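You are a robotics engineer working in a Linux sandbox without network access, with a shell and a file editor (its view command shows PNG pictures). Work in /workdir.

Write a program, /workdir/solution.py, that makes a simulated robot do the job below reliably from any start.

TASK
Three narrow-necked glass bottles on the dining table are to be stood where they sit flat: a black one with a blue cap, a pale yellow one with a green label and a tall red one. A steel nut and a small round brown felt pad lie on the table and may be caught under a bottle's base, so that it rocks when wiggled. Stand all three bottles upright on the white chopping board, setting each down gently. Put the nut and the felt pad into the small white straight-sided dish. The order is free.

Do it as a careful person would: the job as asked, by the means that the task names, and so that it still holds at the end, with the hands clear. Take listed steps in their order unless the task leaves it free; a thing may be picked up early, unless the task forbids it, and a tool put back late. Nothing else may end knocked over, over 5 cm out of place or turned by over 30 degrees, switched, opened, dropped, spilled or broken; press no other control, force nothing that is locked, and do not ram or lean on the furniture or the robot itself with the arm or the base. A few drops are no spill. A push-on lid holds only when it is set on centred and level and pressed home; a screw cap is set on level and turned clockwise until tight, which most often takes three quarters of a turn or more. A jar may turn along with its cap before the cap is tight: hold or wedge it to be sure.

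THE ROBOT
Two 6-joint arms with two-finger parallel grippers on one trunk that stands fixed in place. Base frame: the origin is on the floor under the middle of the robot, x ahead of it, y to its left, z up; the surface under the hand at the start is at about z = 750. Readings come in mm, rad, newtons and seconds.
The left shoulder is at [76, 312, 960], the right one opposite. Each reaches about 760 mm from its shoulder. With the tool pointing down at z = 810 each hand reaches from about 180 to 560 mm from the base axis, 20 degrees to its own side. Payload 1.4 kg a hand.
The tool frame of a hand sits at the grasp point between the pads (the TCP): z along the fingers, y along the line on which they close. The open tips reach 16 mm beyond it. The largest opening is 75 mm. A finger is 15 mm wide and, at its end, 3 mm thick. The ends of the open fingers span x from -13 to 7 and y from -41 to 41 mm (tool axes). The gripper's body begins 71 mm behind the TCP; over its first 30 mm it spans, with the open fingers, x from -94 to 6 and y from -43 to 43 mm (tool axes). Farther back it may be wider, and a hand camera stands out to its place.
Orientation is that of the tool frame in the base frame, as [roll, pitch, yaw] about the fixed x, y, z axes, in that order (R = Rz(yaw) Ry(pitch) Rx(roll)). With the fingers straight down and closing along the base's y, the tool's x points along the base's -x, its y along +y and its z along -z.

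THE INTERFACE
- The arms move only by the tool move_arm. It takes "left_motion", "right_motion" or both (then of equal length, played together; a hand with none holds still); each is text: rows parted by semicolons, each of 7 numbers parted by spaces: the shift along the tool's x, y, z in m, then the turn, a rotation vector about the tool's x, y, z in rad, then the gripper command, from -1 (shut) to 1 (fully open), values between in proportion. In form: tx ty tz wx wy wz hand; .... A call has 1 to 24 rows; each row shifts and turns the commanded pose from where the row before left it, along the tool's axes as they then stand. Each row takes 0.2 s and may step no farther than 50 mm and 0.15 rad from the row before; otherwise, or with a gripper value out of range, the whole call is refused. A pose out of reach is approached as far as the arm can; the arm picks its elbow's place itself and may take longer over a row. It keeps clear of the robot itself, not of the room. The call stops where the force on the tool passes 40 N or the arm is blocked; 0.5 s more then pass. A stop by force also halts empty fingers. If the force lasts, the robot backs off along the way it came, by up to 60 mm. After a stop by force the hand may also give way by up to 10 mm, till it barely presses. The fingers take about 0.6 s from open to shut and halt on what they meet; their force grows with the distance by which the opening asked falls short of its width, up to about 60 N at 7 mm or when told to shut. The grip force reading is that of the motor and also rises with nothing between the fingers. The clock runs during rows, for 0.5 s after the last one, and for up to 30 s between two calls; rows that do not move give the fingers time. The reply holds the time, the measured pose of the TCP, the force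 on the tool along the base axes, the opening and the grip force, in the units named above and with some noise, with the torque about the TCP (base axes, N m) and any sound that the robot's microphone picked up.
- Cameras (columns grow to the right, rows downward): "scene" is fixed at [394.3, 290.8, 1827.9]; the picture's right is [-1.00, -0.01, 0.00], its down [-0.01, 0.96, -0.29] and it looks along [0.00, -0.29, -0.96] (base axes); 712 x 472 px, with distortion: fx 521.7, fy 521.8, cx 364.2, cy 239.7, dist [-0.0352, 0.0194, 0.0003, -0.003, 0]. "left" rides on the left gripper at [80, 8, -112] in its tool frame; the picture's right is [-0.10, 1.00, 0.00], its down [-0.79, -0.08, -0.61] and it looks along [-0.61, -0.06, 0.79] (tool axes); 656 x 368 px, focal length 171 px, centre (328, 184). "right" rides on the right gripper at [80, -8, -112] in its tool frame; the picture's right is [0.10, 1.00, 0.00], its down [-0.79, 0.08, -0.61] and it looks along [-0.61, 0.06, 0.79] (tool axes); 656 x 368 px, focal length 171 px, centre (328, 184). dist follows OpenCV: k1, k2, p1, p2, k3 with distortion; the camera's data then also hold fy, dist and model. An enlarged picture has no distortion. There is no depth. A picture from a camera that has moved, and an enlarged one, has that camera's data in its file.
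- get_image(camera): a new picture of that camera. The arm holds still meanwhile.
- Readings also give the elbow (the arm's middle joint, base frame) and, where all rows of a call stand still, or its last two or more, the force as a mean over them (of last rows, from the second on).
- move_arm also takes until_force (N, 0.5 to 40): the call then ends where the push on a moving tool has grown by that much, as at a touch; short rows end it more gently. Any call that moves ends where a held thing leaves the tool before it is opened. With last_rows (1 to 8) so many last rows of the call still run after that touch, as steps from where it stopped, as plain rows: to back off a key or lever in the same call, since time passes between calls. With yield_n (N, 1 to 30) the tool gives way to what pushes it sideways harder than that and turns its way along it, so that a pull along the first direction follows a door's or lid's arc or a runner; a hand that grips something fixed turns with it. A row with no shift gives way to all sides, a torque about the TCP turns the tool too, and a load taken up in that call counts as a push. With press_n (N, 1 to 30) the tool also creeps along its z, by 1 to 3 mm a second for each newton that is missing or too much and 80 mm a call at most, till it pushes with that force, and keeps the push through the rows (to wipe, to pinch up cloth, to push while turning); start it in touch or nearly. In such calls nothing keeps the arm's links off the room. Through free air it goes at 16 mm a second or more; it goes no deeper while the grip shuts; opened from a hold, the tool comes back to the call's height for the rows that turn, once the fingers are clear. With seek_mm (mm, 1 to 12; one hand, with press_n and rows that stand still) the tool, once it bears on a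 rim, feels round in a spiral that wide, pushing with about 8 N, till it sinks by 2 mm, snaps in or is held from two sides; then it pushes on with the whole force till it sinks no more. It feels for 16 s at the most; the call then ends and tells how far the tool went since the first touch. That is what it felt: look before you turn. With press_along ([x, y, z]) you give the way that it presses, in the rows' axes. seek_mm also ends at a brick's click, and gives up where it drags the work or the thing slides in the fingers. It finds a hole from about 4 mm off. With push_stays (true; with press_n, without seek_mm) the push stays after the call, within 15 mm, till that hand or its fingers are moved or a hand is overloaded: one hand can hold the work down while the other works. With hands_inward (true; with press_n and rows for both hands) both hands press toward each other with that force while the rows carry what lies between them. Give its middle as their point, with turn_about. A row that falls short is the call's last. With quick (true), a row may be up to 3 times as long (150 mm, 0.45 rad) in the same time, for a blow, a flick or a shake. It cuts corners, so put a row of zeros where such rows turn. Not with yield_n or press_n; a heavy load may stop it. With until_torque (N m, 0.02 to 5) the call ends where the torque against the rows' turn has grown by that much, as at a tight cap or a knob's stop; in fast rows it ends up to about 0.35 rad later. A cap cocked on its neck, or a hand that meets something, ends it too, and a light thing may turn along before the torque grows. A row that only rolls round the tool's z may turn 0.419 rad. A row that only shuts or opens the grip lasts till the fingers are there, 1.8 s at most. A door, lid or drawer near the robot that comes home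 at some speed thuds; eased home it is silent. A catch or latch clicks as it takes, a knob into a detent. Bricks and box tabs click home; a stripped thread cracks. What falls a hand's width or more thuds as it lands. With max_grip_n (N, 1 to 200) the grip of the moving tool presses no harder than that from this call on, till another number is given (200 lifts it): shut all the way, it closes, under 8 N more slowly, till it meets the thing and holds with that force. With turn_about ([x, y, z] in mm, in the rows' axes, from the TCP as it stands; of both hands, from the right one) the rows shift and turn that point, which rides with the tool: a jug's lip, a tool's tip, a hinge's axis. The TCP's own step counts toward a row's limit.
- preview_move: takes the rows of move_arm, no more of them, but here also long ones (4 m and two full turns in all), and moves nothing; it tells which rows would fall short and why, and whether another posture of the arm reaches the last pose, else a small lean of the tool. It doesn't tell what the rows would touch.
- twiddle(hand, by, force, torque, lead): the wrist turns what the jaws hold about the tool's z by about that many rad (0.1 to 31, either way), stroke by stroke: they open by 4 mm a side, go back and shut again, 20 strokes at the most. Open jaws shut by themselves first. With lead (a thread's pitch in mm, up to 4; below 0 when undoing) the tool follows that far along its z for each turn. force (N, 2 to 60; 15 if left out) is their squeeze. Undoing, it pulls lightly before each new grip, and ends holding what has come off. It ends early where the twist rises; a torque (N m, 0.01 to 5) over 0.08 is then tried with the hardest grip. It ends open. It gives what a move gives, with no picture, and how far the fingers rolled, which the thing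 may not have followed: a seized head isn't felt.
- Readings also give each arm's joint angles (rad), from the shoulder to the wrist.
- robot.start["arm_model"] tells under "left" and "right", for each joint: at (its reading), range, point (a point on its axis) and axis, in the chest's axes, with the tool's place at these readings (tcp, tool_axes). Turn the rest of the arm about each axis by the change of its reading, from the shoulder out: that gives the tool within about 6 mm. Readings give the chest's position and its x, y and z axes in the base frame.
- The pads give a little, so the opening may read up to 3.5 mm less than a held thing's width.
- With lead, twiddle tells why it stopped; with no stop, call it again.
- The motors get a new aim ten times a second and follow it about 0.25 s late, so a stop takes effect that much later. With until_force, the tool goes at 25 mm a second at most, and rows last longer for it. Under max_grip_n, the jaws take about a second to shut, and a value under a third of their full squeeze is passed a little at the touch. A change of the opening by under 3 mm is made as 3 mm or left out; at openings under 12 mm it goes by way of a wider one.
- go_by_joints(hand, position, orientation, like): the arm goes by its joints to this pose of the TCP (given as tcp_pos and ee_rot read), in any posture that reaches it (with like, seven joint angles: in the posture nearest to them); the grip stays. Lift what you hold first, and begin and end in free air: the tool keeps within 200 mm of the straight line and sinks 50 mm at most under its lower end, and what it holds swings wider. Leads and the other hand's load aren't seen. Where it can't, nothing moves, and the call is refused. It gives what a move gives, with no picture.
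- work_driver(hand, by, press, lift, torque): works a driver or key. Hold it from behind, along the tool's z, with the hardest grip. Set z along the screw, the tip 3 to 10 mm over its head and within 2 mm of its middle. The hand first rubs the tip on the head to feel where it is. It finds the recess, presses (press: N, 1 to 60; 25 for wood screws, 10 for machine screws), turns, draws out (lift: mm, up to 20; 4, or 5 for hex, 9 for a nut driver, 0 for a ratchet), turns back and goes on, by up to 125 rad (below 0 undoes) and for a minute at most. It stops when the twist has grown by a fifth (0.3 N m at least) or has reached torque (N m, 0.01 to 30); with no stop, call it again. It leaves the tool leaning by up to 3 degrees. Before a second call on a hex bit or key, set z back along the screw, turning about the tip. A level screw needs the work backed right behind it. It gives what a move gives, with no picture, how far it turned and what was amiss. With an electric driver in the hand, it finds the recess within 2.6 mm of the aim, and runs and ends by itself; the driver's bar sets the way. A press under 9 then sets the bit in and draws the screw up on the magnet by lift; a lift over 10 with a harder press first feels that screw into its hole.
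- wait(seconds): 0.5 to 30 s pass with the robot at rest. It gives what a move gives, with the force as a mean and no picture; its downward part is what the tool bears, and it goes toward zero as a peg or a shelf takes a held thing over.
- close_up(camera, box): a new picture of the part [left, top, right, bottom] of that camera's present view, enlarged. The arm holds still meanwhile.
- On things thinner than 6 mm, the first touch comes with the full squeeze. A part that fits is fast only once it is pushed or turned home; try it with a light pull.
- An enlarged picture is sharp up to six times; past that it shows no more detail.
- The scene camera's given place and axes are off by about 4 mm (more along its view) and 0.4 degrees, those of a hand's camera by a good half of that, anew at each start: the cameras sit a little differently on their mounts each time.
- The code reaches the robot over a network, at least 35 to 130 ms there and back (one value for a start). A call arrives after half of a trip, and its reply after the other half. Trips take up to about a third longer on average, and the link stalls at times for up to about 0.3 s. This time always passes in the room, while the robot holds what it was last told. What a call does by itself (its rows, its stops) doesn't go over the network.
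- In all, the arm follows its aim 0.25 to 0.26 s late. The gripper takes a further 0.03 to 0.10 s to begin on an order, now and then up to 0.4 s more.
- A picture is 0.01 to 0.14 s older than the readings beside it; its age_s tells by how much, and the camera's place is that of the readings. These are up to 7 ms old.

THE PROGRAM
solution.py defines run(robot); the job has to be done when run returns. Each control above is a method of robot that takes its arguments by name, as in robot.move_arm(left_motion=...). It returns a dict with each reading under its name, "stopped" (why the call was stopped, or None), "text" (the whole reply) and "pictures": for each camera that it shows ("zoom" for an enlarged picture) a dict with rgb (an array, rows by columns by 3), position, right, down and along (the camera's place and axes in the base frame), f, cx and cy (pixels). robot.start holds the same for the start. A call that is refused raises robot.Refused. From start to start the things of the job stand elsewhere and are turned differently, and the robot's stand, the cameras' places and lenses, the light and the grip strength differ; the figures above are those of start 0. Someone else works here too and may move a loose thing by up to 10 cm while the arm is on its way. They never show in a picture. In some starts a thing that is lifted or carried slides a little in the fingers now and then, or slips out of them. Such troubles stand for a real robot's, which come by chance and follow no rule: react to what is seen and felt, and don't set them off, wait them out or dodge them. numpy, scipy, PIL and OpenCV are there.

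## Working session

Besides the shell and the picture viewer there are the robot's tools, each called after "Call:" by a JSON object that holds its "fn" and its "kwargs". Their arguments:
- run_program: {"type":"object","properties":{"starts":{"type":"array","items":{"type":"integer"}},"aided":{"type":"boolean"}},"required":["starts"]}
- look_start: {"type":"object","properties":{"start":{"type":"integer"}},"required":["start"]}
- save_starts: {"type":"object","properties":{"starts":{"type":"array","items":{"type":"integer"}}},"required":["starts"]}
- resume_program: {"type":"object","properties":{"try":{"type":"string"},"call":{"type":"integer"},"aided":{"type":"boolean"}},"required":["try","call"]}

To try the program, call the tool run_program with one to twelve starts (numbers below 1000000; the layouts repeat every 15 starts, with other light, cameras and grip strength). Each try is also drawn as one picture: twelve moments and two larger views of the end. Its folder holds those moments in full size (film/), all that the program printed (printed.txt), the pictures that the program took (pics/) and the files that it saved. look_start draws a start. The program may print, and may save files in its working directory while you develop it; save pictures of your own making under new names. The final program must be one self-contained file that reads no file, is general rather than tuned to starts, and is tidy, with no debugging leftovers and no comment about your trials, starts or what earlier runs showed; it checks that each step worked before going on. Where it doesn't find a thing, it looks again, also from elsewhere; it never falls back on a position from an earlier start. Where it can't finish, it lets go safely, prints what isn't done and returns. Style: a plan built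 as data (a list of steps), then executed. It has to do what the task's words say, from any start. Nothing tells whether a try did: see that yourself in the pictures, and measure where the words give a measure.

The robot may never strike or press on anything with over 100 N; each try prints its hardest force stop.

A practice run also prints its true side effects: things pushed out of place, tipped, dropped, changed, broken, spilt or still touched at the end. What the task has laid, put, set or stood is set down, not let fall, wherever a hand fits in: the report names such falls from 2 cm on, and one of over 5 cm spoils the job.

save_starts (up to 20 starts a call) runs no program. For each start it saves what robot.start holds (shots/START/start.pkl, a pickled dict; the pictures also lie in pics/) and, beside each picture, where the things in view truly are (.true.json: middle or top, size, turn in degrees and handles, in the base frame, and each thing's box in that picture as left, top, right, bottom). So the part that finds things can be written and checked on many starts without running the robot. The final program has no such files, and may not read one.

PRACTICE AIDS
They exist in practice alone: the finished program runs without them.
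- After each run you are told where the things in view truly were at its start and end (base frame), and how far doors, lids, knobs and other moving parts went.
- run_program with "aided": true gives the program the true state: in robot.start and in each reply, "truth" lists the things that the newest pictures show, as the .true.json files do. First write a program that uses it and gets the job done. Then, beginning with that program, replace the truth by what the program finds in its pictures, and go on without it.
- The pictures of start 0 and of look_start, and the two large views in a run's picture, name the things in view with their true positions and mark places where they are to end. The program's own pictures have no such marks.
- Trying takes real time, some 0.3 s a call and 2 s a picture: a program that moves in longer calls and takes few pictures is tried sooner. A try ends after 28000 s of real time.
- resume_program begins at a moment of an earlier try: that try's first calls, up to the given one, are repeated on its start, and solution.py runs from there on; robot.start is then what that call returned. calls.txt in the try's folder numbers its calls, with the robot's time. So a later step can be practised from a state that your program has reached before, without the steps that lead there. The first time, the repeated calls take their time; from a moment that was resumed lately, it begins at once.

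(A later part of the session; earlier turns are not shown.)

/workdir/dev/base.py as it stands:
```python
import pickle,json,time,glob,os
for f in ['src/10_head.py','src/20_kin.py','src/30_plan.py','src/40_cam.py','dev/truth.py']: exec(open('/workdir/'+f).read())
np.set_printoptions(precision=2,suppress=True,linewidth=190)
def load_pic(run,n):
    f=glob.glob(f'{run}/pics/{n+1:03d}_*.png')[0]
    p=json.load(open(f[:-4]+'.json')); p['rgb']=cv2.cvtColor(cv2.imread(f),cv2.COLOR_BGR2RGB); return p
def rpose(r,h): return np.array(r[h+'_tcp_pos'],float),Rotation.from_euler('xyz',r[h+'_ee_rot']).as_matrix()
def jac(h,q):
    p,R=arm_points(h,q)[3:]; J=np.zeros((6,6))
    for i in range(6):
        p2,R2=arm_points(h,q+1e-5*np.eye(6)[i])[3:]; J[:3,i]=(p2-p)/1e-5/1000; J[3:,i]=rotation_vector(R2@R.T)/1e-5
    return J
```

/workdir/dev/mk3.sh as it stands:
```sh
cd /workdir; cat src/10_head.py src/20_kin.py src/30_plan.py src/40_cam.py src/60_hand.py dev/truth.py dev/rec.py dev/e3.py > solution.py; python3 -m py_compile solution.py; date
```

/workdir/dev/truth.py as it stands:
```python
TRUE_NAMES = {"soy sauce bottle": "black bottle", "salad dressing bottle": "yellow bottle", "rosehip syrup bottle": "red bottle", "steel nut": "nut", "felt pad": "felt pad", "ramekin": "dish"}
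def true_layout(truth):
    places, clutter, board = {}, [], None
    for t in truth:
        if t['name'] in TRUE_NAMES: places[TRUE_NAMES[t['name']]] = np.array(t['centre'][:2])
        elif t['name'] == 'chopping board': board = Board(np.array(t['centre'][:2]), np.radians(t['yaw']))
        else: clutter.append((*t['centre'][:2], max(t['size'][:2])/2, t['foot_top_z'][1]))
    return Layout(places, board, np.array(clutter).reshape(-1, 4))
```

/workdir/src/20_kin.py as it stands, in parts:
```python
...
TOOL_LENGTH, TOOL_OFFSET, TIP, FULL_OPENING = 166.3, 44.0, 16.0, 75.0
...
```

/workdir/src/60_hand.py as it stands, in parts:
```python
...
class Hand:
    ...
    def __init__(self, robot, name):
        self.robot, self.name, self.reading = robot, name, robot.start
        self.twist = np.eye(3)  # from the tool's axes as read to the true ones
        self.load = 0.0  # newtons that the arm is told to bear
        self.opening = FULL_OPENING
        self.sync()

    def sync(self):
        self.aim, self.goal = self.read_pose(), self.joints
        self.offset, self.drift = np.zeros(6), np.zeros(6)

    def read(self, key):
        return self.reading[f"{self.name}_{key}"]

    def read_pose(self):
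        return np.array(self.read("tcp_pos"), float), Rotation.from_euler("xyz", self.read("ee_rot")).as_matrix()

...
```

Call:
{"fn": "run_program", "kwargs": {"starts": [1,3,4,5,6,7], "aided": true}}

```text
start 1: the program crashed; ended at 32 s after 28 calls; force stops 0; side effects: none; picture: runs/008_start1/film.png
truly, at the start (base frame, mm): soy sauce bottle middle [414.0, 216.0, 835.0], turned 46.0 degrees; chopping board middle [633.0, 58.0, 755.0], turned 3.0 degrees; steel nut middle [328.0, 60.0, 753.0], turned 49.0 degrees; ramekin middle [312.0, -130.0, 773.0], turned -10.0 degrees; salad dressing bottle middle [330.0, -327.0, 845.0], turned -176.0 degrees; felt pad middle [488.0, -301.0, 752.0], turned -66.0 degrees; rosehip syrup bottle middle [553.0, 230.0, 875.0], turned 31.0 degrees; used cereal bowl middle [600.0, 400.0, 780.0], turned -90.0 degrees
truly, at the end (base frame, mm): soy sauce bottle middle [414.0, 216.0, 835.0], turned 46.0 degrees; chopping board middle [633.0, 58.0, 755.0], turned 3.0 degrees; steel nut middle [328.0, 60.0, 753.0], turned 49.0 degrees; ramekin middle [312.0, -130.0, 773.0], turned -10.0 degrees; salad dressing bottle middle [327.0, -320.0, 845.0], turned -175.0 degrees; felt pad middle [488.0, -301.0, 752.0], turned -66.0 degrees; rosehip syrup bottle middle [553.0, 230.0, 875.0], turned 31.0 degrees; egg cup middle [600.0, -450.0, 776.0], turned -90.0 degrees
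Traceback (most recent call last):
  File "solution.py", line 740, in main
    hand.go(pts[0], axes, 50, 4); st(hand, 'lifted', name)
    ~~~~~~~^^^^^^^^^^^^^^^^^^^^^
  File "solution.py", line 614, in go
    self.move(points, axes, speed)
    ~~~~~~~~~^^^^^^^^^^^^^^^^^^^^^
  File "solution.py", line 610, in move
    self.follow(np.clip(way, JOINT_LOW + 0.02, JOINT_HIGH - 0.02), speed, load)
    ~~~~~~~~~~~^^^^^^^^^^^^^^^^^^^^^^^^^^^^^^^^^^^^^^^^^^^^^^^^^^^^^^^^^^^^^^^^
  File "solution.py", line 588, in follow
    self.send(rows)
    ~~~~~~~~~^^^^^^
  File "solution.py", line 563, in send
    raise Trouble(f"the {self.name} arm was stopped: {self.reading['stopped']}")
<run_path>.Trouble: the left arm was stopped: stopped in row 3 (left hand): the arm was blocked; the commanded pose is now the measured one

During handling of the above exception, another exception occurred:

Traceback (most recent call last):
  File "solution.py", line 686, in run
    try: main(robot)
         ~~~~^^^^^^^
  File "solution.py", line 783, in main
    hand.move(hand.tcp, hand.axes, 40, 0.); st(hand, 'trouble', name)
    ~~~~~~~~~^^^^^^^^^^^^^^^^^^^^^^^^^^^^^
  File "solution.py", line 610, in move
    self.follow(np.clip(way, JOINT_LOW + 0.02, JOINT_HIGH - 0.02), speed, load)
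    ~~~~~~~~~~~^^^^^^^^^^^^^^^^^^^^^^^^^^^^^^^^^^^^^^^^^^^^^^^^^^^^^^^^^^^^^^^^
  File "solution.py", line 588, in follow
    self.send(rows)
    ~~~~~~~~~^^^^^^
  File "solution.py", line 560, in send
    self.reading = self.robot.move_arm(**{f"{self.name}_motion": text}, **options)
                   ~~~~~~~~~~~~~~~~~~~^^^^^^^^^^^^^^^^^^^^^^^^^^^^^^^^^^^^^^^^^^^^
  File "solution.py", line 672, in call
    t0 = time.time(); r = getattr(self.r, name)(**kw); self.spent[name] = self.spent.get(name, 0)+time.time()-t0; self.n += 1; self.keep(r)
                          ~~~~~~~~~~~~~~~~~~~~~^^^^^^
Refused: row 1 steps farther than a row can; nothing moved

start 3: the program ran to its end; ended at 170 s after 145 calls; force stops 0; side effects: none; picture: runs/008_start3/film.png
truly, at the start (base frame, mm): soy sauce bottle middle [389.0, 112.0, 835.0], turned -10.0 degrees; chopping board middle [590.0, 20.0, 755.0], turned -90.0 degrees; steel nut middle [300.0, 114.0, 753.0], turned 23.0 degrees; ramekin middle [381.0, 0.0, 773.0], turned -92.0 degrees; salad dressing bottle middle [506.0, -171.0, 845.0], turned -106.0 degrees; felt pad middle [358.0, -158.0, 752.0], turned -160.0 degrees; rosehip syrup bottle middle [596.0, 283.0, 875.0], turned 117.0 degrees
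truly, at the end (base frame, mm): soy sauce bottle middle [549.0, 56.0, 846.0], turned -4.0 degrees; chopping board middle [590.0, 20.0, 755.0], turned -90.0 degrees; steel nut middle [377.0, 12.0, 757.0], turned -23.0 degrees; ramekin middle [381.0, -4.0, 773.0], turned -90.0 degrees; salad dressing bottle middle [591.0, -26.0, 856.0], turned -95.0 degrees; felt pad middle [379.0, -11.0, 756.0], turned -141.0 degrees; rosehip syrup bottle middle [632.0, 106.0, 886.0], turned 100.0 degrees

start 4: the program ran to its end; ended at 177 s after 150 calls; force stops 0; side effects: none; picture: runs/008_start4/film.png
truly, at the start (base frame, mm): soy sauce bottle middle [396.0, 112.0, 835.0], turned -47.0 degrees; chopping board middle [590.0, -30.0, 755.0], turned -90.0 degrees; steel nut middle [508.0, 188.0, 753.0], turned -43.0 degrees; ramekin middle [300.0, -60.0, 773.0], turned 66.0 degrees; salad dressing bottle middle [472.0, -316.0, 845.0], turned -125.0 degrees; felt pad middle [285.0, -195.0, 752.0], turned -43.0 degrees; rosehip syrup bottle middle [596.0, 231.0, 875.0], turned 151.0 degrees
truly, at the end (base frame, mm): soy sauce bottle middle [550.0, 55.0, 846.0], turned -45.0 degrees; chopping board middle [590.0, -30.0, 755.0], turned -90.0 degrees; steel nut middle [291.0, -55.0, 757.0], turned -125.0 degrees; ramekin middle [300.0, -60.0, 773.0], turned 66.0 degrees; salad dressing bottle middle [549.0, -52.0, 856.0], turned -99.0 degrees; felt pad middle [296.0, -59.0, 762.0], turned -23.0 degrees; rosehip syrup bottle middle [631.0, 5.0, 886.0], turned 131.0 degrees

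start 5: the program ran to its end; ended at 195 s after 150 calls; force stops 0; side effects: none; picture: runs/008_start5/film.png
truly, at the start (base frame, mm): soy sauce bottle middle [342.0, 70.0, 835.0], turned -180.0 degrees; chopping board middle [590.0, -80.0, 755.0], turned -90.0 degrees; steel nut middle [323.0, 169.0, 753.0], turned 43.0 degrees; ramekin middle [297.0, -146.0, 773.0], turned 167.0 degrees; salad dressing bottle middle [487.0, -390.0, 845.0], turned 154.0 degrees; felt pad middle [343.0, -302.0, 752.0], turned -94.0 degrees; rosehip syrup bottle middle [712.0, 180.0, 875.0], turned -117.0 degrees
truly, at the end (base frame, mm): soy sauce bottle middle [550.0, -13.0, 846.0], turned -168.0 degrees; chopping board middle [590.0, -80.0, 755.0], turned -90.0 degrees; steel nut middle [297.0, -134.0, 757.0], turned 5.0 degrees; ramekin middle [297.0, -146.0, 773.0], turned 167.0 degrees; salad dressing bottle middle [551.0, -108.0, 856.0], turned -170.0 degrees; felt pad middle [294.0, -152.0, 756.0], turned -45.0 degrees; rosehip syrup bottle middle [634.0, -14.0, 886.0], turned -136.0 degrees

start 6: the program crashed; ended at 30 s after 28 calls; force stops 0; side effects: none; picture: runs/008_start6/film.png
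truly, at the start (base frame, mm): soy sauce bottle middle [303.0, 114.0, 835.0], turned 169.0 degrees; chopping board middle [575.0, -137.0, 755.0], turned -96.0 degrees; steel nut middle [425.0, 90.0, 753.0], turned -158.0 degrees; ramekin middle [346.0, -26.0, 773.0], turned -130.0 degrees; salad dressing bottle middle [339.0, -297.0, 845.0], turned -144.0 degrees; felt pad middle [369.0, -212.0, 752.0], turned 156.0 degrees; rosehip syrup bottle middle [503.0, 180.0, 875.0], turned -155.0 degrees
truly, at the end (base frame, mm): soy sauce bottle middle [304.0, 114.0, 835.0], turned 168.0 degrees; chopping board middle [575.0, -137.0, 755.0], turned -96.0 degrees; steel nut middle [425.0, 90.0, 753.0], turned -158.0 degrees; ramekin middle [346.0, -26.0, 773.0], turned -130.0 degrees; salad dressing bottle middle [339.0, -297.0, 845.0], turned -144.0 degrees; felt pad middle [369.0, -212.0, 752.0], turned 156.0 degrees; rosehip syrup bottle middle [503.0, 180.0, 875.0], turned -155.0 degrees; used cereal bowl middle [600.0, 400.0, 780.0], turned -90.0 degrees
Traceback (most recent call last):
  File "solution.py", line 734, in main
    hand.move(g+5*UP, axes, 40, load); st(hand, 'take', name)
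    ~~~~~~~~~^^^^^^^^^^^^^^^^^^^^^^^^
  File "solution.py", line 610, in move
    self.follow(np.clip(way, JOINT_LOW + 0.02, JOINT_HIGH - 0.02), speed, load)
    ~~~~~~~~~~~^^^^^^^^^^^^^^^^^^^^^^^^^^^^^^^^^^^^^^^^^^^^^^^^^^^^^^^^^^^^^^^^
  File "solution.py", line 588, in follow
    self.send(rows)
    ~~~~~~~~~^^^^^^
  File "solution.py", line 563, in send
    raise Trouble(f"the {self.name} arm was stopped: {self.reading['stopped']}")
<run_path>.Trouble: the right arm was stopped: stopped in row 3 (right hand): the held thing left the tool; the commanded pose is now the measured one

During handling of the above exception, another exception occurred:

Traceback (most recent call last):
  File "solution.py", line 686, in run
    try: main(robot)
         ~~~~^^^^^^^
  File "solution.py", line 783, in main
    hand.move(hand.tcp, hand.axes, 40, 0.); st(hand, 'trouble', name)
    ~~~~~~~~~^^^^^^^^^^^^^^^^^^^^^^^^^^^^^
  File "solution.py", line 610, in move
    self.follow(np.clip(way, JOINT_LOW + 0.02, JOINT_HIGH - 0.02), speed, load)
    ~~~~~~~~~~~^^^^^^^^^^^^^^^^^^^^^^^^^^^^^^^^^^^^^^^^^^^^^^^^^^^^^^^^^^^^^^^^
  File "solution.py", line 588, in follow
    self.send(rows)
    ~~~~~~~~~^^^^^^
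  File "solution.py", line 560, in send
    self.reading = self.robot.move_arm(**{f"{self.name}_motion": text}, **options)
                   ~~~~~~~~~~~~~~~~~~~^^^^^^^^^^^^^^^^^^^^^^^^^^^^^^^^^^^^^^^^^^^^
  File "solution.py", line 672, in call
    t0 = time.time(); r = getattr(self.r, name)(**kw); self.spent[name] = self.spent.get(name, 0)+time.time()-t0; self.n += 1; self.keep(r)
                          ~~~~~~~~~~~~~~~~~~~~~^^^^^^
Refused: row 1 steps farther than a row can; nothing moved

start 7: the program ran to its end; ended at 257 s after 192 calls; force stops 0; side effects: none; picture: runs/008_start7/film.png
truly, at the start (base frame, mm): soy sauce bottle middle [288.0, 222.0, 835.0], turned 125.0 degrees; chopping board middle [586.0, -7.0, 755.0], turned -85.0 degrees; steel nut middle [415.0, 263.0, 753.0], turned 127.0 degrees; ramekin middle [390.0, 53.0, 773.0], turned -115.0 degrees; salad dressing bottle middle [513.0, -271.0, 845.0], turned 51.0 degrees; felt pad middle [394.0, -36.0, 752.0], turned 79.0 degrees; rosehip syrup bottle middle [524.0, 311.0, 875.0], turned -72.0 degrees
truly, at the end (base frame, mm): soy sauce bottle middle [536.0, 73.0, 846.0], turned 96.0 degrees; chopping board middle [586.0, -7.0, 755.0], turned -85.0 degrees; ramekin middle [390.0, 53.0, 773.0], turned -115.0 degrees; salad dressing bottle middle [549.0, -37.0, 856.0], turned 77.0 degrees; felt pad middle [384.0, 55.0, 762.0], turned -160.0 degrees; rosehip syrup bottle middle [624.0, 32.0, 886.0], turned -100.0 degrees
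```

```bash
cd /workdir; cat runs/008_start1/log.txt; echo; cat runs/008_start6/log.txt; cat runs/008_start6/calls.txt | tail -8 | cut -c1-300
```

```text
yellow bottle left [ 20. -67. -29.] [583.2  15.3] 12
 15 view     [ 298.3 -258.7  951.9] err [-2.  -0.7  1.5] [-3 -3 -1  2  0 -5] w 0.0 0.0 op 74.9 tw [ 0.2  2.1 -1.4] | [ 330 -327  845] 0
 18 near     [ 316.8 -292.   939.3] err [1.7 0.5 2.6] [ 4 -4 -1  1 -5 -1] w 0.0 -0.0 op 74.9 tw [0.1 2.2 1.3] | [ 330 -327  845] 0
 19 at       [ 331.1 -327.2  924.5] err [ 1.1 -0.2  1.5] [ 0  0 -4  1  6  2] w 0.0 0.0 op 74.9 tw [0.1 2.2 1.3] | [ 330 -327  845] 0
 22 shut     [ 330.9 -327.4  924.8] err [ 0.9 -0.4  1.8] [ 0  0 -5  2  2  5] w 0.0 0.0 op 31.0 tw [0.1 2.4 2. ] | [ 330 -327  845] 0
 23 take     [ 331.8 -327.6  927.8] err [ 0.9 -0.2 -2. ] [ 1  5 -1 -4 -1  2] w 3.9 3.8 op 31.0 tw [0.1 2.4 2. ] | [ 330 -326  845] 0
 24 take     [ 331.8 -327.5  928.1] err [ 0.9 -0.1 -1.7] [ 2  4 -1 -3 -4  2] w 4.8 4.6 op 31.0 tw [0.1 2.4 2. ] | [ 330 -326  845] 1
   STOP 25 stopped in row 3 (left hand): the arm was blocked; the commanded pose is now the measured one
TROUBLE the left arm was stopped: stopped in row 3 (left hand): the arm was blocked; the commanded pose is now the measured one
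 25 trouble  [ 333.6 -334.9  976.2] err [0. 0. 0.] [0 0 0 0 0 0] w 4.6 0.0 op 31.7 tw [0.1 2.4 2. ] | [ 327 -321  845] 0
real 49 {'move_arm': 36, 'get_image': 4, 'close_up': 6} calls 27

black bottle right [30. 60. 27.] [544.  -49.3] 8
 15 view     [269.   54.4 943.8] err [1.1 0.1 0.8] [-4  1 -5  4  6  1] w 0.0 0.1 op 74.9 tw [-3.9 -1.8  1.2] | [303 114 835] 0
 18 near     [285.7  83.8 922.9] err [ 0.2 -0.3 -0.1] [ 0  0  1  0 -2 -6] w 0.0 0.0 op 74.9 tw [-3.9 -1.8  1.3] | [303 114 835] 0
 19 at       [303.4 114.2 903.7] err [0.4 0.2 0.7] [-1 -1 -3  5  0  4] w 0.0 0.1 op 74.9 tw [-3.9 -1.8  1.3] | [303 114 835] 0
 22 shut     [302.8 116.4 906.1] err [-0.2  2.4  3.1] [ 3 -2 -7  2  0  6] w 0.0 -0.0 op 30.4 tw [-4.  -1.8  1.2] | [307 112 836] 3
 23 take     [303.6 116.7 907.8] err [ 0.8  0.3 -3.3] [-1 10 -2 -5  0  0] w 3.3 3.2 op 30.4 tw [-4.  -1.8  1.2] | [306 112 836] 3
 24 take     [302.6 116.8 908.7] err [-0.2  0.4 -2.4] [ 0  7 -3  1  1  3] w 4.2 4.3 op 30.4 tw [-4.  -1.8  1.2] | [306 111 837] 3
   STOP 25 stopped in row 3 (right hand): the held thing left the tool; the commanded pose is now the measured one
TROUBLE the right arm was stopped: stopped in row 3 (right hand): the held thing left the tool; the commanded pose is now the measured one
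 25 trouble  [310.7 130.2 944.1] err [ 0.  0. -0.] [0 0 0 0 0 0] w 5.3 0.0 op 0.0 tw [-4.  -1.8  1.2] | [304 114 835] 0
real 47 {'move_arm': 34, 'get_image': 4, 'close_up': 6} calls 27
20 23.7 s get_image
21 23.9 s close_up
22 25.2 s move_arm
23 27.2 s move_arm
24 28.4 s move_arm
25 29.7 s move_arm
26 29.7 s get_image
27 29.9 s get_image
```

View /workdir/runs/008_start1/film.png

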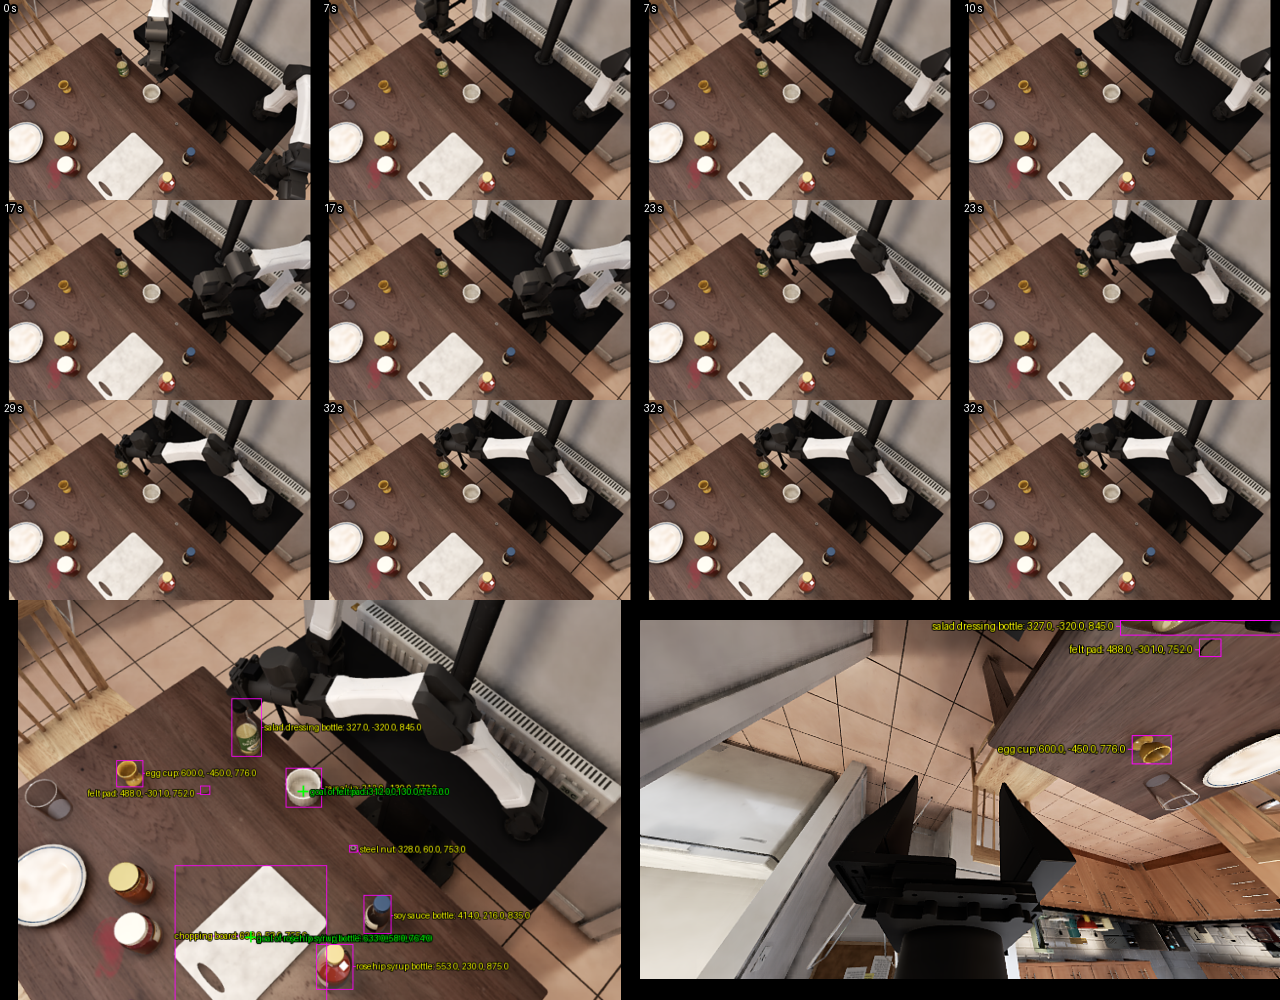

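```bash
cd /workdir && cat > dev/t.py <<'E'
exec(open('dev/base.py').read())
for run,h in (('runs/008_start1','left'),('runs/008_start6','right')):
    M=pickle.load(open(run+'/meta.pkl','rb'))
    for m in M[20:]:
        l=m['last']; print(m['n'],m['call'],l['time'],l[h+'_tcp_pos'],l[h+'_force'],l[h+'_opening'],l[h+'_grasp_force'],m['text'])
        if m['n']==25: print(m['kw'])
    ims=[load_pic(run,n)['rgb'] for n in (20,21,26)]
    cv2.imwrite('m0.png' if h=='left' else 'm1.png',np.vstack(ims)[...,::-1])
a,b=cv2.imread('m0.png'),cv2.imread('m1.png'); cv2.imwrite('m0.png',np.hstack([a,b]))
E
python3 dev/t.py; cat runs/008_start7/log.txt | cut -c1-170 | grep -n -i -A6 -B6 'TROUBLE\|STOP' | head -80
```

```text
21 close_up 25.1 [331.1, -327.2, 924.5] [-4.6, 10.3, 1.0] 74.9 0.2 None
22 move_arm 26.9 [330.9, -327.4, 924.8] [-2.5, 6.4, 0.5] 31.0 54.0 None
23 move_arm 28.9 [331.8, -327.6, 927.8] [-0.6, 0.4, -3.9] 31.0 54.2 None
24 move_arm 30.2 [331.8, -327.5, 928.1] [-0.3, -0.5, -5.2] 31.0 53.8 None
25 move_arm 31.9 [333.6, -334.9, 976.2] [-1.0, 0.8, 1.1] 31.7 0.1 time: 31.9
left_tcp_pos: [333.6, -334.9, 976.2]
left_ee_rot: [2.973, 1.318, 1.792]
left_force: [-1.0, 0.8, 1.1]
left_torque: [0.02, 0.02, 0.0]
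left_opening: 31.7
left_grasp_force: 0.1
left_joint angles: [1.164, 0.873, 0.0, 1.145, -0.197, 1.56, -0.045]
left_elbow: [148.0, 96.0, 1129.9]
right_tcp_pos:
{'left_motion': '-0.005960 -0.001912 -0.001129 0.000365 -0.001124 -0.003603 -1.000000; -0.008870 0.000366 -0.002034 -0.000004 -0.000105 0.000001 -1.000000; -0.004431 0.000183 -0.001019 -0.000002 -0.000050 0.000000 -1.000000'}
26 get_image 31.9 [333.6, -334.9, 976.2] [-1.0, 0.8, 1.1] 31.7 0.1 None
27 get_image 31.9 [333.6, -334.9, 976.2] [-1.0, 0.8, 1.1] 31.7 0.1 None
21- 48 shut     [ 514.6 -272.5  924. ] err [ 1.6 -1.5  1. ] [-5  3 -8  5  5 -1] w 0.0 -0.1 op 30.2 tw [ 0.5  1.9 -6.4] | [ 513 -271  845] 0
22- 49 take     [ 514.6 -272.7  926.2] err [ 0.  -0.2 -2.8] [-1  7  2 -4  2 -3] w 3.9 3.7 op 30.2 tw [ 0.5  1.9 -6.4] | [ 512 -271  845] 0
23- 50 take     [ 514.6 -272.7  926.5] err [ 0.  -0.2 -2.5] [-1  6  0 -1  2 -2] w 4.7 4.7 op 30.2 tw [ 0.5  1.9 -6.4] | [ 511 -271  845] 1
24- 51 take     [ 517.  -272.9  932.2] err [ 2.4 -0.4  3.2] [  0  -1  -2 -12  -3  -1] w 5.7 5.1 op 30.2 tw [ 0.5  1.9 -6.4] | [ 515 -272  851] 0
25- 52 lifted   [ 516.4 -272.3  947.7] err [1.8 0.2 0.7] [  0   3   6 -23   1  -1] w 4.0 4.0 op 30.2 tw [ 0.5  1.9 -6.4] | [ 515 -271  866] 0
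26- 53 lifted   [ 516.4 -272.3  947.7] err [1.8 0.2 0.7] [  0   3   6 -23   1  -1] w 4.0 4.0 op 30.2 tw [ 0.5  2.2 -7.3] | [ 515 -271  866] 0
27:   STOP 54 stopped in row 7 (right hand): the held thing left the tool; the commanded pose is now the measured one
28:TROUBLE the right arm was stopped: stopped in row 7 (right hand): the held thing left the tool; the commanded pose is now the measured one
29: 54 trouble  [ 542.9 -176.2  984.5] err [-0.  0. -0.] [0 0 0 0 0 0] w 4.0 0.0 op 0.0 tw [ 0.5  2.2 -7.3] | [ 515 -233  845] 0
30: 57 trouble  [ 545.5 -175.7  992. ] err [2.6 0.5 7.5] [  2  -6  -6 -11  -6   2] w 0.0 -0.5 op 0.0 tw [ 0.1  2.1 -1.5] | [ 515 -233  845] 0
31: 59 trouble  [ 483.6 -197.1 1015.3] err [-0.1  0.9 -1.4] [ 5  2  5 -7 -9  2] w 0.0 -0.1 op 59.9 tw [ 0.1  2.1 -1.5] | [ 515 -233  845] 0
32-yellow bottle right [30.  8. 28.] [548.6 -38.4] 5
33- 64 view     [ 445.1 -241.7  963.4] err [-1.4  1.4  0.4] [ 6 -5  0  7 -6  0] w 0.0 0.2 op 75.0 tw [ 0.2  1.6 -6.7] | [ 515 -233  845] 0
34- 67 near     [ 481.9 -238.5  944.3] err [ 1.2 -0.5  1.3] [ 0  1 -4  1 -4  4] w 0.0 0.0 op 75.0 tw [ 0.3  1.9 -5.4] | [ 515 -233  845] 0
35- 68 at       [ 514.4 -232.7  921.8] err [-0.6  0.3 -1.2] [ 0  1  2 -1  2 -4] w 0.0 -0.0 op 75.0 tw [ 0.3  1.9 -5.4] | [ 515 -233  845] 0
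36- 71 shut     [ 515.6 -233.   922.7] err [ 0.6 -0.  -0.3] [ 0  3  1 -7 -2  0] w 0.0 -0.3 op 30.2 tw [ 0.2  1.9 -2.1] | [ 516 -233  845] 0
37- 72 take     [ 516.1 -232.7  924.8] err [ 0.5  0.3 -2.9] [ 3  9  0 -5 -7  1] w 3.9 3.8 op 30.2 tw [ 0.2  1.9 -2.1] | [ 515 -234  845] 1
--
75-134 open     [383.4  57.2 773.7] err [ 0.3 -1.   1.5] [-2 -7  5 -7  2  0] w 0.0 -1.2 op 20.7 tw [-1.9  0.3  1.3] | [381  59 757] 0
76-135 up       [383.3  58.6 834.5] err [ 0.2  0.4 -2.7] [ 1  7  0 -3  1  0] w 0.0 0.4 op 20.7 tw [-1.9  0.3  1.3] | [381  59 757] 0
77-135 up       [383.3  58.6 834.5] err [ 0.2  0.4 -2.7] [ 1  7  0 -3  1  0] w 0.0 0.4 op 20.7 tw [-1.9  0.3  1.3] | [390  53 773] 0
78-felt pad left [-105.   90.  -37.   76.]  4
79-144 view     [394.1 -40.1 837.7] err [ 0.1 -4.1  1.7] [-4 -3 -2 -8 -4  5] w 0.0 0.5 op 49.8 tw [-1.4  2.5  0.7] | [394 -36 752] 0
80-147 near     [396.  -35.2 780.6] err [ 2.   0.8 -0.4] [  6   7 -13   8  -7   4] w 0.0 0.6 op 49.8 tw [-1.7  1.4 -2.5] | [323  30 752] 0
81:TROUBLE moved
82:147 trouble  [396.  -35.2 780.6] err [ 2.   0.8 -0.4] [  6   7 -13   8  -7   4] w 0.0 0.6 op 49.8 tw [-1.7  1.4 -2.5] | [323  30 752] 0
83:150 trouble  [396.6 -34.4 780.4] err [ 0.6  0.8 -0.2] [ 2  1 -1  2 -1  2] w 0.0 0.2 op 49.8 tw [-1.4  1.4 -3. ] | [323  30 752] 0
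84:152 trouble  [396.  -30.8 844.4] err [-0.4  3.  -5.9] [ 3  5 16 -8  0  2] w 0.0 0.3 op 59.9 tw [-1.4  1.4 -3. ] | [323  30 752] 0
85-felt pad left [-151.   90.  -37.   76.]  9
86-159 view     [325.5  27.7 836.3] err [ 2.5 -2.3  0.3] [  4   7 -14   3  -6   5] w 0.0 0.6 op 49.8 tw [-2.   1.   2.3] | [323  30 752] 0
87-162 near     [323.7  29.7 780.5] err [ 0.7 -0.3 -0.5] [ 2  2 -2 -2 -3 -2] w 0.0 0.3 op 49.8 tw [-2.1  1.   2.2] | [323  30 752] 0
88-163 down     [324.3  27.9 768.9] err [ 1.3 -2.1  9.9] [ -1 -19 -17  33   1  -2] w 0.0 -0.7 op 49.6 tw [-2.1  1.   2.2] | [323  30 752] 0
89-166 shut     [325.7  27.4 769. ] err [ 2.7 -2.6 10. ] [ -4 -18 -17  28  12  -1] w 0.0 -2.6 op 21.0 tw [-2.   1.   2.2] | [323  30 752] 0
90-167 lifted   [325.4  29.8 783.3] err [ 2.4 -0.2 -2.7] [ -1  16 -12   2  13   0] w 0.0 -1.2 op 21.0 tw [-2.   1.   2.2] | [322  32 766] 1Traceback (most recent call last):
  File "/workdir/dev/t.py", line 7, in <module>
    ims=[load_pic(run,n)['rgb'] for n in (20,21,26)]
         ~~~~~~~~^^^^^^^
  File "<string>", line 5, in load_pic
IndexError: list index out of range
```

View /workdir/m0.png

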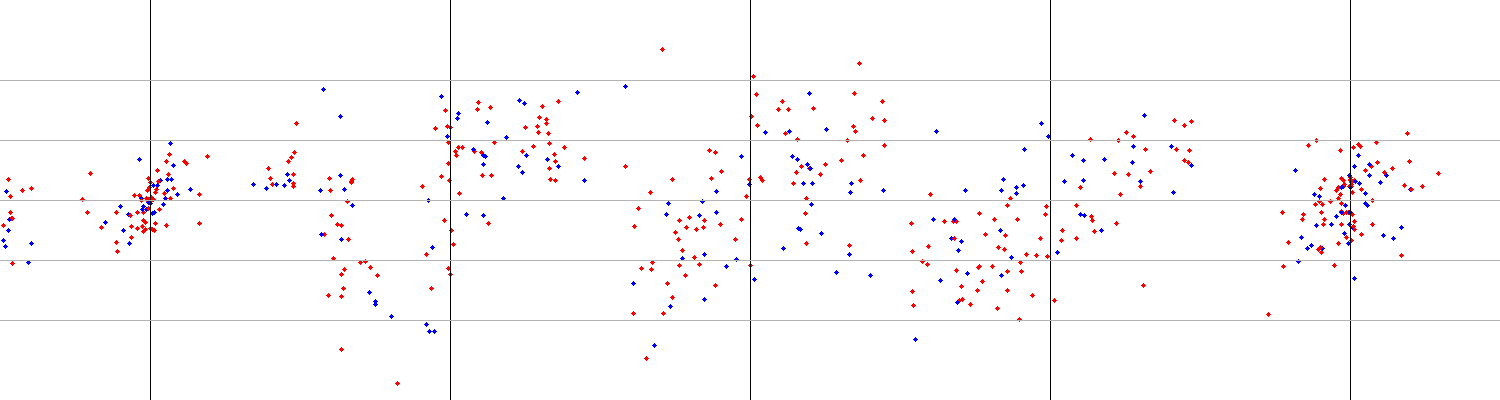

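```bash
cd /workdir && python3 - <<'E'
p='src/60_hand.py'; s=open(p).read()
s=s.replace("""        self.load = 0.0  # newtons that the arm is told to bear
        self.opening = FULL_OPENING
        self.sync()

    def sync(self):
        self.aim, self.goal = self.read_pose(), self.joints
""","""        self.opening = FULL_OPENING
        self.sync()

    def sync(self):
        \"\"\"Take the measured pose as the commanded one, as the robot does after a stop.\"\"\"
        self.aim, self.goal = self.read_pose(), self.joints
        self.load = 0.0  # newtons that the arm is told to bear
""")
open(p,'w').write(s)
E
sh dev/mk3.sh
```

```text
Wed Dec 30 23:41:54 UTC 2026
```

Call:
{"fn": "run_program", "kwargs": {"starts": [8,9,10,11,12,13,14,15,16,21], "aided": true}}

```text
start 8: the program ran to its end; ended at 187 s after 150 calls; force stops 0; side effects: none; picture: runs/009_start8/film.png
truly, at the start (base frame, mm): soy sauce bottle middle [301.0, 165.0, 835.0], turned 91.0 degrees; chopping board middle [579.0, 25.0, 755.0], turned -91.0 degrees; steel nut middle [413.0, 296.0, 753.0], turned -90.0 degrees; ramekin middle [353.0, 68.0, 773.0], turned 62.0 degrees; salad dressing bottle middle [369.0, -60.0, 845.0], turned -9.0 degrees; felt pad middle [353.0, -257.0, 752.0], turned 67.0 degrees; rosehip syrup bottle middle [546.0, 246.0, 875.0], turned -99.0 degrees
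truly, at the end (base frame, mm): soy sauce bottle middle [620.0, 44.0, 846.0], turned 58.0 degrees; chopping board middle [579.0, 25.0, 755.0], turned -91.0 degrees; steel nut middle [347.0, 66.0, 757.0], turned -138.0 degrees; ramekin middle [354.0, 66.0, 773.0], turned 62.0 degrees; salad dressing bottle middle [534.0, 1.0, 856.0], turned 8.0 degrees; felt pad middle [340.0, 50.0, 759.0], turned 147.0 degrees; rosehip syrup bottle middle [543.0, 107.0, 886.0], turned -114.0 degrees

start 9: the program ran to its end; ended at 284 s after 217 calls; force stops 0; side effects: none; picture: runs/009_start9/film.png
truly, at the start (base frame, mm): soy sauce bottle middle [311.0, 90.0, 835.0], turned 6.0 degrees; chopping board middle [576.0, 24.0, 755.0], turned 87.0 degrees; steel nut middle [377.0, 68.0, 753.0], turned 142.0 degrees; ramekin middle [387.0, -82.0, 773.0], turned 131.0 degrees; salad dressing bottle middle [427.0, -306.0, 845.0], turned -125.0 degrees; felt pad middle [306.0, -96.0, 752.0], turned 58.0 degrees; rosehip syrup bottle middle [455.0, 275.0, 875.0], turned 24.0 degrees
truly, at the end (base frame, mm): soy sauce bottle middle [619.0, -19.0, 846.0], turned -23.0 degrees; chopping board middle [576.0, 24.0, 755.0], turned 87.0 degrees; steel nut middle [380.0, -85.0, 757.0], turned 144.0 degrees; ramekin middle [391.0, -80.0, 773.0], turned 131.0 degrees; salad dressing bottle middle [535.0, -68.0, 856.0], turned -96.0 degrees; felt pad middle [348.0, -108.0, 752.0], turned 111.0 degrees; rosehip syrup bottle middle [556.0, 46.0, 886.0], turned 1.0 degrees

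start 10: the program ran to its end; ended at 198 s after 160 calls; force stops 0; side effects: none; picture: runs/009_start10/film.png
truly, at the start (base frame, mm): soy sauce bottle middle [442.0, 110.0, 835.0], turned 25.0 degrees; chopping board middle [590.0, 20.0, 755.0], turned -90.0 degrees; steel nut middle [340.0, 116.0, 753.0], turned 70.0 degrees; ramekin middle [425.0, -88.0, 773.0], turned 71.0 degrees; salad dressing bottle middle [297.0, -215.0, 845.0], turned -123.0 degrees; felt pad middle [450.0, -256.0, 752.0], turned -94.0 degrees; rosehip syrup bottle middle [717.0, 272.0, 875.0], turned -41.0 degrees; used cereal bowl middle [600.0, 450.0, 780.0], turned -90.0 degrees
truly, at the end (base frame, mm): soy sauce bottle middle [548.0, 53.0, 846.0], turned 23.0 degrees; chopping board middle [590.0, 20.0, 755.0], turned -90.0 degrees; steel nut middle [422.0, -89.0, 757.0], turned 61.0 degrees; ramekin middle [425.0, -88.0, 773.0], turned 71.0 degrees; salad dressing bottle middle [580.0, -19.0, 856.0], turned -74.0 degrees; felt pad middle [421.0, -92.0, 762.0], turned -69.0 degrees; rosehip syrup bottle middle [627.0, 104.0, 886.0], turned -57.0 degrees

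start 11: the program ran to its end; ended at 251 s after 192 calls; force stops 0; side effects: none; picture: runs/009_start11/film.png
truly, at the start (base frame, mm): soy sauce bottle middle [467.0, 206.0, 835.0], turned 153.0 degrees; chopping board middle [629.0, -37.0, 755.0], turned -98.0 degrees; steel nut middle [457.0, -62.0, 753.0], turned -90.0 degrees; ramekin middle [383.0, -42.0, 773.0], turned 69.0 degrees; salad dressing bottle middle [326.0, -307.0, 845.0], turned -74.0 degrees; felt pad middle [530.0, -255.0, 752.0], turned 119.0 degrees; rosehip syrup bottle middle [663.0, 194.0, 875.0], turned 70.0 degrees; used cereal bowl middle [600.0, 350.0, 780.0], turned -90.0 degrees
truly, at the end (base frame, mm): soy sauce bottle middle [669.0, -24.0, 846.0], turned 126.0 degrees; chopping board middle [629.0, -37.0, 755.0], turned -97.0 degrees; ramekin middle [383.0, -43.0, 773.0], turned 69.0 degrees; salad dressing bottle middle [556.0, -88.0, 856.0], turned -47.0 degrees; felt pad middle [381.0, -51.0, 762.0], turned -163.0 degrees; rosehip syrup bottle middle [601.0, 29.0, 886.0], turned 53.0 degrees

start 12: the program crashed; ended at 32 s after 26 calls; force stops 0; side effects: none; picture: runs/009_start12/film.png
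truly, at the start (base frame, mm): soy sauce bottle middle [515.0, 223.0, 835.0], turned 150.0 degrees; chopping board middle [590.0, -80.0, 755.0], turned -90.0 degrees; steel nut middle [418.0, 147.0, 753.0], turned 84.0 degrees; ramekin middle [405.0, -11.0, 773.0], turned -66.0 degrees; salad dressing bottle middle [327.0, -260.0, 845.0], turned 73.0 degrees; felt pad middle [303.0, -149.0, 752.0], turned 48.0 degrees; rosehip syrup bottle middle [523.0, 132.0, 875.0], turned 21.0 degrees; used cereal bowl middle [600.0, 350.0, 780.0], turned -90.0 degrees
truly, at the end (base frame, mm): soy sauce bottle middle [515.0, 223.0, 835.0], turned 150.0 degrees; chopping board middle [590.0, -80.0, 755.0], turned -90.0 degrees; steel nut middle [418.0, 147.0, 753.0], turned 84.0 degrees; ramekin middle [405.0, -11.0, 773.0], turned -66.0 degrees; salad dressing bottle middle [330.0, -264.0, 845.0], turned 69.0 degrees; felt pad middle [303.0, -149.0, 752.0], turned 48.0 degrees; rosehip syrup bottle middle [523.0, 132.0, 875.0], turned 21.0 degrees; egg cup middle [600.0, -500.0, 776.0], turned -90.0 degrees
Traceback (most recent call last):
  File "solution.py", line 687, in run
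    try: main(robot)
         ~~~~^^^^^^^
  File "solution.py", line 741, in main
    hand.go(pts[0], axes, 50, 4); st(hand, 'lifted', name)
    ~~~~~~~^^^^^^^^^^^^^^^^^^^^^
  File "solution.py", line 621, in go
    self.move(point, axes, 40)
    ~~~~~~~~~^^^^^^^^^^^^^^^^^
  File "solution.py", line 611, in move
    self.follow(np.clip(way, JOINT_LOW + 0.02, JOINT_HIGH - 0.02), speed, load)
    ~~~~~~~~~~~^^^^^^^^^^^^^^^^^^^^^^^^^^^^^^^^^^^^^^^^^^^^^^^^^^^^^^^^^^^^^^^^
  File "solution.py", line 589, in follow
    self.send(rows)
    ~~~~~~~~~^^^^^^
  File "solution.py", line 561, in send
    self.reading = self.robot.move_arm(**{f"{self.name}_motion": text}, **options)
                   ~~~~~~~~~~~~~~~~~~~^^^^^^^^^^^^^^^^^^^^^^^^^^^^^^^^^^^^^^^^^^^^
  File "solution.py", line 673, in call
    t0 = time.time(); r = getattr(self.r, name)(**kw); self.spent[name] = self.spent.get(name, 0)+time.time()-t0; self.n += 1; self.keep(r)
                          ~~~~~~~~~~~~~~~~~~~~~^^^^^^
Refused: row 1 steps farther than a row can; nothing moved

start 13: the program ran to its end; ended at 193 s after 153 calls; force stops 0; side effects: none; picture: runs/009_start13/film.png
truly, at the start (base frame, mm): soy sauce bottle middle [354.0, 91.0, 835.0], turned 149.0 degrees; chopping board middle [619.0, 1.0, 755.0], turned 85.0 degrees; steel nut middle [323.0, 16.0, 753.0], turned 35.0 degrees; ramekin middle [339.0, -58.0, 773.0], turned 15.0 degrees; salad dressing bottle middle [347.0, -168.0, 845.0], turned 133.0 degrees; felt pad middle [495.0, -237.0, 752.0], turned 9.0 degrees; rosehip syrup bottle middle [610.0, 239.0, 875.0], turned 39.0 degrees
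truly, at the end (base frame, mm): soy sauce bottle middle [559.0, 18.0, 846.0], turned 155.0 degrees; chopping board middle [619.0, 1.0, 755.0], turned 85.0 degrees; steel nut middle [347.0, -65.0, 757.0], turned -8.0 degrees; ramekin middle [338.0, -63.0, 773.0], turned 19.0 degrees; salad dressing bottle middle [573.0, -66.0, 856.0], turned 155.0 degrees; felt pad middle [339.0, -73.0, 761.0], turned 47.0 degrees; rosehip syrup bottle middle [660.0, -9.0, 886.0], turned 10.0 degrees

start 14: the program ran to its end; ended at 237 s after 185 calls; force stops 0; side effects: none; picture: runs/009_start14/film.png
truly, at the start (base frame, mm): soy sauce bottle middle [321.0, 297.0, 835.0], turned 147.0 degrees; chopping board middle [590.0, 70.0, 755.0], turned -90.0 degrees; steel nut middle [454.0, 174.0, 753.0], turned -46.0 degrees; ramekin middle [338.0, -37.0, 773.0], turned -59.0 degrees; salad dressing bottle middle [338.0, -205.0, 845.0], turned 174.0 degrees; felt pad middle [306.0, -134.0, 752.0], turned 42.0 degrees; rosehip syrup bottle middle [566.0, 275.0, 875.0], turned -99.0 degrees; egg cup middle [600.0, -350.0, 776.0], turned -90.0 degrees
truly, at the end (base frame, mm): soy sauce bottle middle [550.0, 148.0, 846.0], turned 123.0 degrees; chopping board middle [590.0, 70.0, 755.0], turned -90.0 degrees; ramekin middle [338.0, -37.0, 773.0], turned -59.0 degrees; salad dressing bottle middle [538.0, 29.0, 856.0], turned -153.0 degrees; felt pad middle [330.0, -35.0, 762.0], turned -76.0 degrees; rosehip syrup bottle middle [633.0, 85.0, 886.0], turned -119.0 degrees

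start 15: the program ran to its end; ended at 223 s after 182 calls; force stops 0; side effects: none; picture: runs/009_start15/film.png
truly, at the start (base frame, mm): soy sauce bottle middle [423.0, 269.0, 835.0], turned -45.0 degrees; chopping board middle [582.0, 63.0, 755.0], turned 85.0 degrees; steel nut middle [398.0, -16.0, 753.0], turned 4.0 degrees; ramekin middle [325.0, 73.0, 773.0], turned -121.0 degrees; salad dressing bottle middle [411.0, -239.0, 845.0], turned -138.0 degrees; felt pad middle [506.0, -228.0, 752.0], turned -155.0 degrees; rosehip syrup bottle middle [586.0, 278.0, 875.0], turned 102.0 degrees; used cereal bowl middle [600.0, 400.0, 780.0], turned -90.0 degrees
truly, at the end (base frame, mm): soy sauce bottle middle [547.0, 107.0, 846.0], turned -62.0 degrees; chopping board middle [582.0, 63.0, 755.0], turned 85.0 degrees; steel nut middle [315.0, 75.0, 757.0], turned 102.0 degrees; ramekin middle [325.0, 73.0, 773.0], turned -121.0 degrees; salad dressing bottle middle [526.0, -11.0, 856.0], turned -114.0 degrees; felt pad middle [319.0, 70.0, 762.0], turned -103.0 degrees; rosehip syrup bottle middle [622.0, 35.0, 886.0], turned 79.0 degrees

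start 16: the program ran to its end; ended at 210 s after 163 calls; force stops 0; side effects: none; picture: runs/009_start16/film.png
truly, at the start (base frame, mm): soy sauce bottle middle [414.0, 216.0, 835.0], turned 46.0 degrees; chopping board middle [633.0, 58.0, 755.0], turned 3.0 degrees; steel nut middle [328.0, 60.0, 753.0], turned 49.0 degrees; ramekin middle [312.0, -130.0, 773.0], turned -10.0 degrees; salad dressing bottle middle [330.0, -327.0, 845.0], turned -176.0 degrees; felt pad middle [488.0, -301.0, 752.0], turned -66.0 degrees; rosehip syrup bottle middle [553.0, 230.0, 875.0], turned 31.0 degrees; used cereal bowl middle [600.0, 400.0, 780.0], turned -90.0 degrees
truly, at the end (base frame, mm): soy sauce bottle middle [549.0, 95.0, 846.0], turned 43.0 degrees; chopping board middle [633.0, 58.0, 755.0], turned 3.0 degrees; steel nut middle [309.0, -122.0, 757.0], turned 35.0 degrees; ramekin middle [312.0, -130.0, 773.0], turned -10.0 degrees; salad dressing bottle middle [581.0, 15.0, 856.0], turned -142.0 degrees; felt pad middle [310.0, -135.0, 760.0], turned -29.0 degrees; rosehip syrup bottle middle [662.0, 79.0, 886.0], turned 18.0 degrees

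start 21: the program ran to its end; ended at 203 s after 166 calls; force stops 0; side effects: none; picture: runs/009_start21/film.png
truly, at the start (base frame, mm): soy sauce bottle middle [303.0, 114.0, 835.0], turned 169.0 degrees; chopping board middle [575.0, -137.0, 755.0], turned -96.0 degrees; steel nut middle [425.0, 90.0, 753.0], turned -158.0 degrees; ramekin middle [346.0, -26.0, 773.0], turned -130.0 degrees; salad dressing bottle middle [339.0, -297.0, 845.0], turned -144.0 degrees; felt pad middle [369.0, -212.0, 752.0], turned 156.0 degrees; rosehip syrup bottle middle [503.0, 180.0, 875.0], turned -155.0 degrees
truly, at the end (base frame, mm): soy sauce bottle middle [540.0, -49.0, 846.0], turned 135.0 degrees; chopping board middle [575.0, -137.0, 755.0], turned -96.0 degrees; steel nut middle [341.0, -14.0, 757.0], turned -175.0 degrees; ramekin middle [346.0, -28.0, 773.0], turned -130.0 degrees; salad dressing bottle middle [532.0, -160.0, 856.0], turned -123.0 degrees; felt pad middle [345.0, -37.0, 756.0], turned -177.0 degrees; rosehip syrup bottle middle [625.0, -62.0, 886.0], turned -174.0 degrees
```

```bash
cd /workdir; for s in 8 9 10 11 12 13 14 15 16 21; do echo "== $s"; grep -B1 -A1 'TROUBLE\|SOUND' runs/009_start$s/log.txt | cut -c1-175; done; tail -7 runs/009_start12/log.txt | cut -c1-175
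```

```text
== 8
== 9
 96 near     [378.2  66.5 782.3] err [ 1.2 -1.5  1.3] [-4 -5  2 -7  6  2] w 0.0 0.4 op 49.9 tw [-1.  -4.2 -1.7] | [303  85 753] 0
TROUBLE moved
 96 trouble  [378.2  66.5 782.3] err [ 1.2 -1.5  1.3] [-4 -5  2 -7  6  2] w 0.0 0.4 op 49.9 tw [-1.  -4.2 -1.7] | [303  85 753] 0
--
   STOP 171 stopped in row 3 (left hand): the held thing left the tool; the commanded pose is now the measured one
TROUBLE the left arm was stopped: stopped in row 3 (left hand): the held thing left the tool; the commanded pose is now the measured one
171 trouble  [ 314.8 -100.5  771.4] err [ 0. -0. -0.] [0 0 0 0 0 0] w 0.0 0.0 op 0.1 tw [-2.  -3.  -1.7] | [ 340 -102  752] 0
== 10
 95 near     [338.6 116.4 781.9] err [-1.4  0.4  0.9] [-5 -9 10 -5  8 -4] w 0.0 0.5 op 49.9 tw [ 1.1 -2.3 -0.2] | [296 149 753] 0
TROUBLE moved
 95 trouble  [338.6 116.4 781.9] err [-1.4  0.4  0.9] [-5 -9 10 -5  8 -4] w 0.0 0.5 op 49.9 tw [ 1.1 -2.3 -0.2] | [296 149 753] 0
== 11
   STOP 54 stopped in row 1 (left hand): the held thing left the tool; the commanded pose is now the measured one
TROUBLE the left arm was stopped: stopped in row 1 (left hand): the held thing left the tool; the commanded pose is now the measured one
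 54 trouble  [ 332.4 -319.4  987.5] err [ 0.  0. -0.] [0 0 0 0 0 0] w 0.0 0.0 op 0.0 tw [ 0.9 -1.9 -0.4] | [ 325 -303  845] 0
--
152 near     [ 530.2 -257.   782.4] err [ 0.2 -2.   1.4] [ -3   2 -11  12  -5   0] w 0.0 0.3 op 50.0 tw [-0.4  0.7  2.6] | [ 517 -307  752] 0
TROUBLE moved
152 trouble  [ 530.2 -257.   782.4] err [ 0.2 -2.   1.4] [ -3   2 -11  12  -5   0] w 0.0 0.3 op 50.0 tw [-0.4  0.7  2.6] | [ 517 -307  752] 0
== 12
== 13
== 14
   STOP 141 stopped in row 14 (right hand): the held thing left the tool; the commanded pose is now the measured one
TROUBLE the right arm was stopped: stopped in row 14 (right hand): the held thing left the tool; the commanded pose is now the measured one
141 trouble  [326.9 -72.1 828.2] err [-0. -0.  0.] [0 0 0 0 0 0] w 0.0 0.0 op 0.0 tw [-0.1 -0.2 -2.7] | [331 -93 752] 180
== 15
== 16
== 21
101 near     [424.6  90.8 783.4] err [-0.4  0.8  2.4] [  1 -11  10  -3   0  -2] w 0.0 -0.1 op 49.8 tw [-0.2  1.3  3.4] | [373 116 753] 0
TROUBLE moved
101 trouble  [424.6  90.8 783.4] err [-0.4  0.8  2.4] [  1 -11  10  -3   0  -2] w 0.0 -0.1 op 49.8 tw [-0.2  1.3  3.4] | [373 116 753] 0
 17 at       [ 327.7 -259.7  924.2] err [0.7 0.3 1.2] [ 3 -3  3 -4 -8  2] w 0.0 -0.1 op 75.0 tw [-1.3  5.9  2.2] | [ 327 -260  845] 0
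 20 shut     [ 327.7 -259.9  924.3] err [0.7 0.1 1.3] [ 2 -3  2 -4 -3  3] w 0.0 -0.1 op 30.9 tw [-1.2  5.9  2.2] | [ 327 -260  845] 0
 21 take     [ 328.3 -260.2  926.8] err [ 0.6 -0.3 -2.5] [-1  7 -4  2  5  3] w 3.9 4.0 op 30.9 tw [-1.2  5.9  2.2] | [ 326 -259  845] 1
 22 take     [ 328.5 -260.2  926.8] err [ 0.8 -0.3 -2.5] [-1  6 -2 -3  7  2] w 5.0 4.9 op 30.9 tw [-1.2  5.9  2.2] | [ 326 -259  845] 1
 23 take     [ 329.1 -260.1  927.3] err [ 1.4 -0.2 -2. ] [ 1  7 -6  3  5  1] w 5.9 6.0 op 30.9 tw [-1.2  5.9  2.2] | [ 326 -260  845] 1
 24 take     [ 331.  -263.2  934.8] err [ 3.3 -3.3  5.5] [  2   1  -2 -26   3   2] w 7.0 5.7 op 30.9 tw [-1.2  5.9  2.2] | [ 329 -265  853] 1
real 49 {'move_arm': 38, 'get_image': 3, 'close_up': 6} calls 25
```

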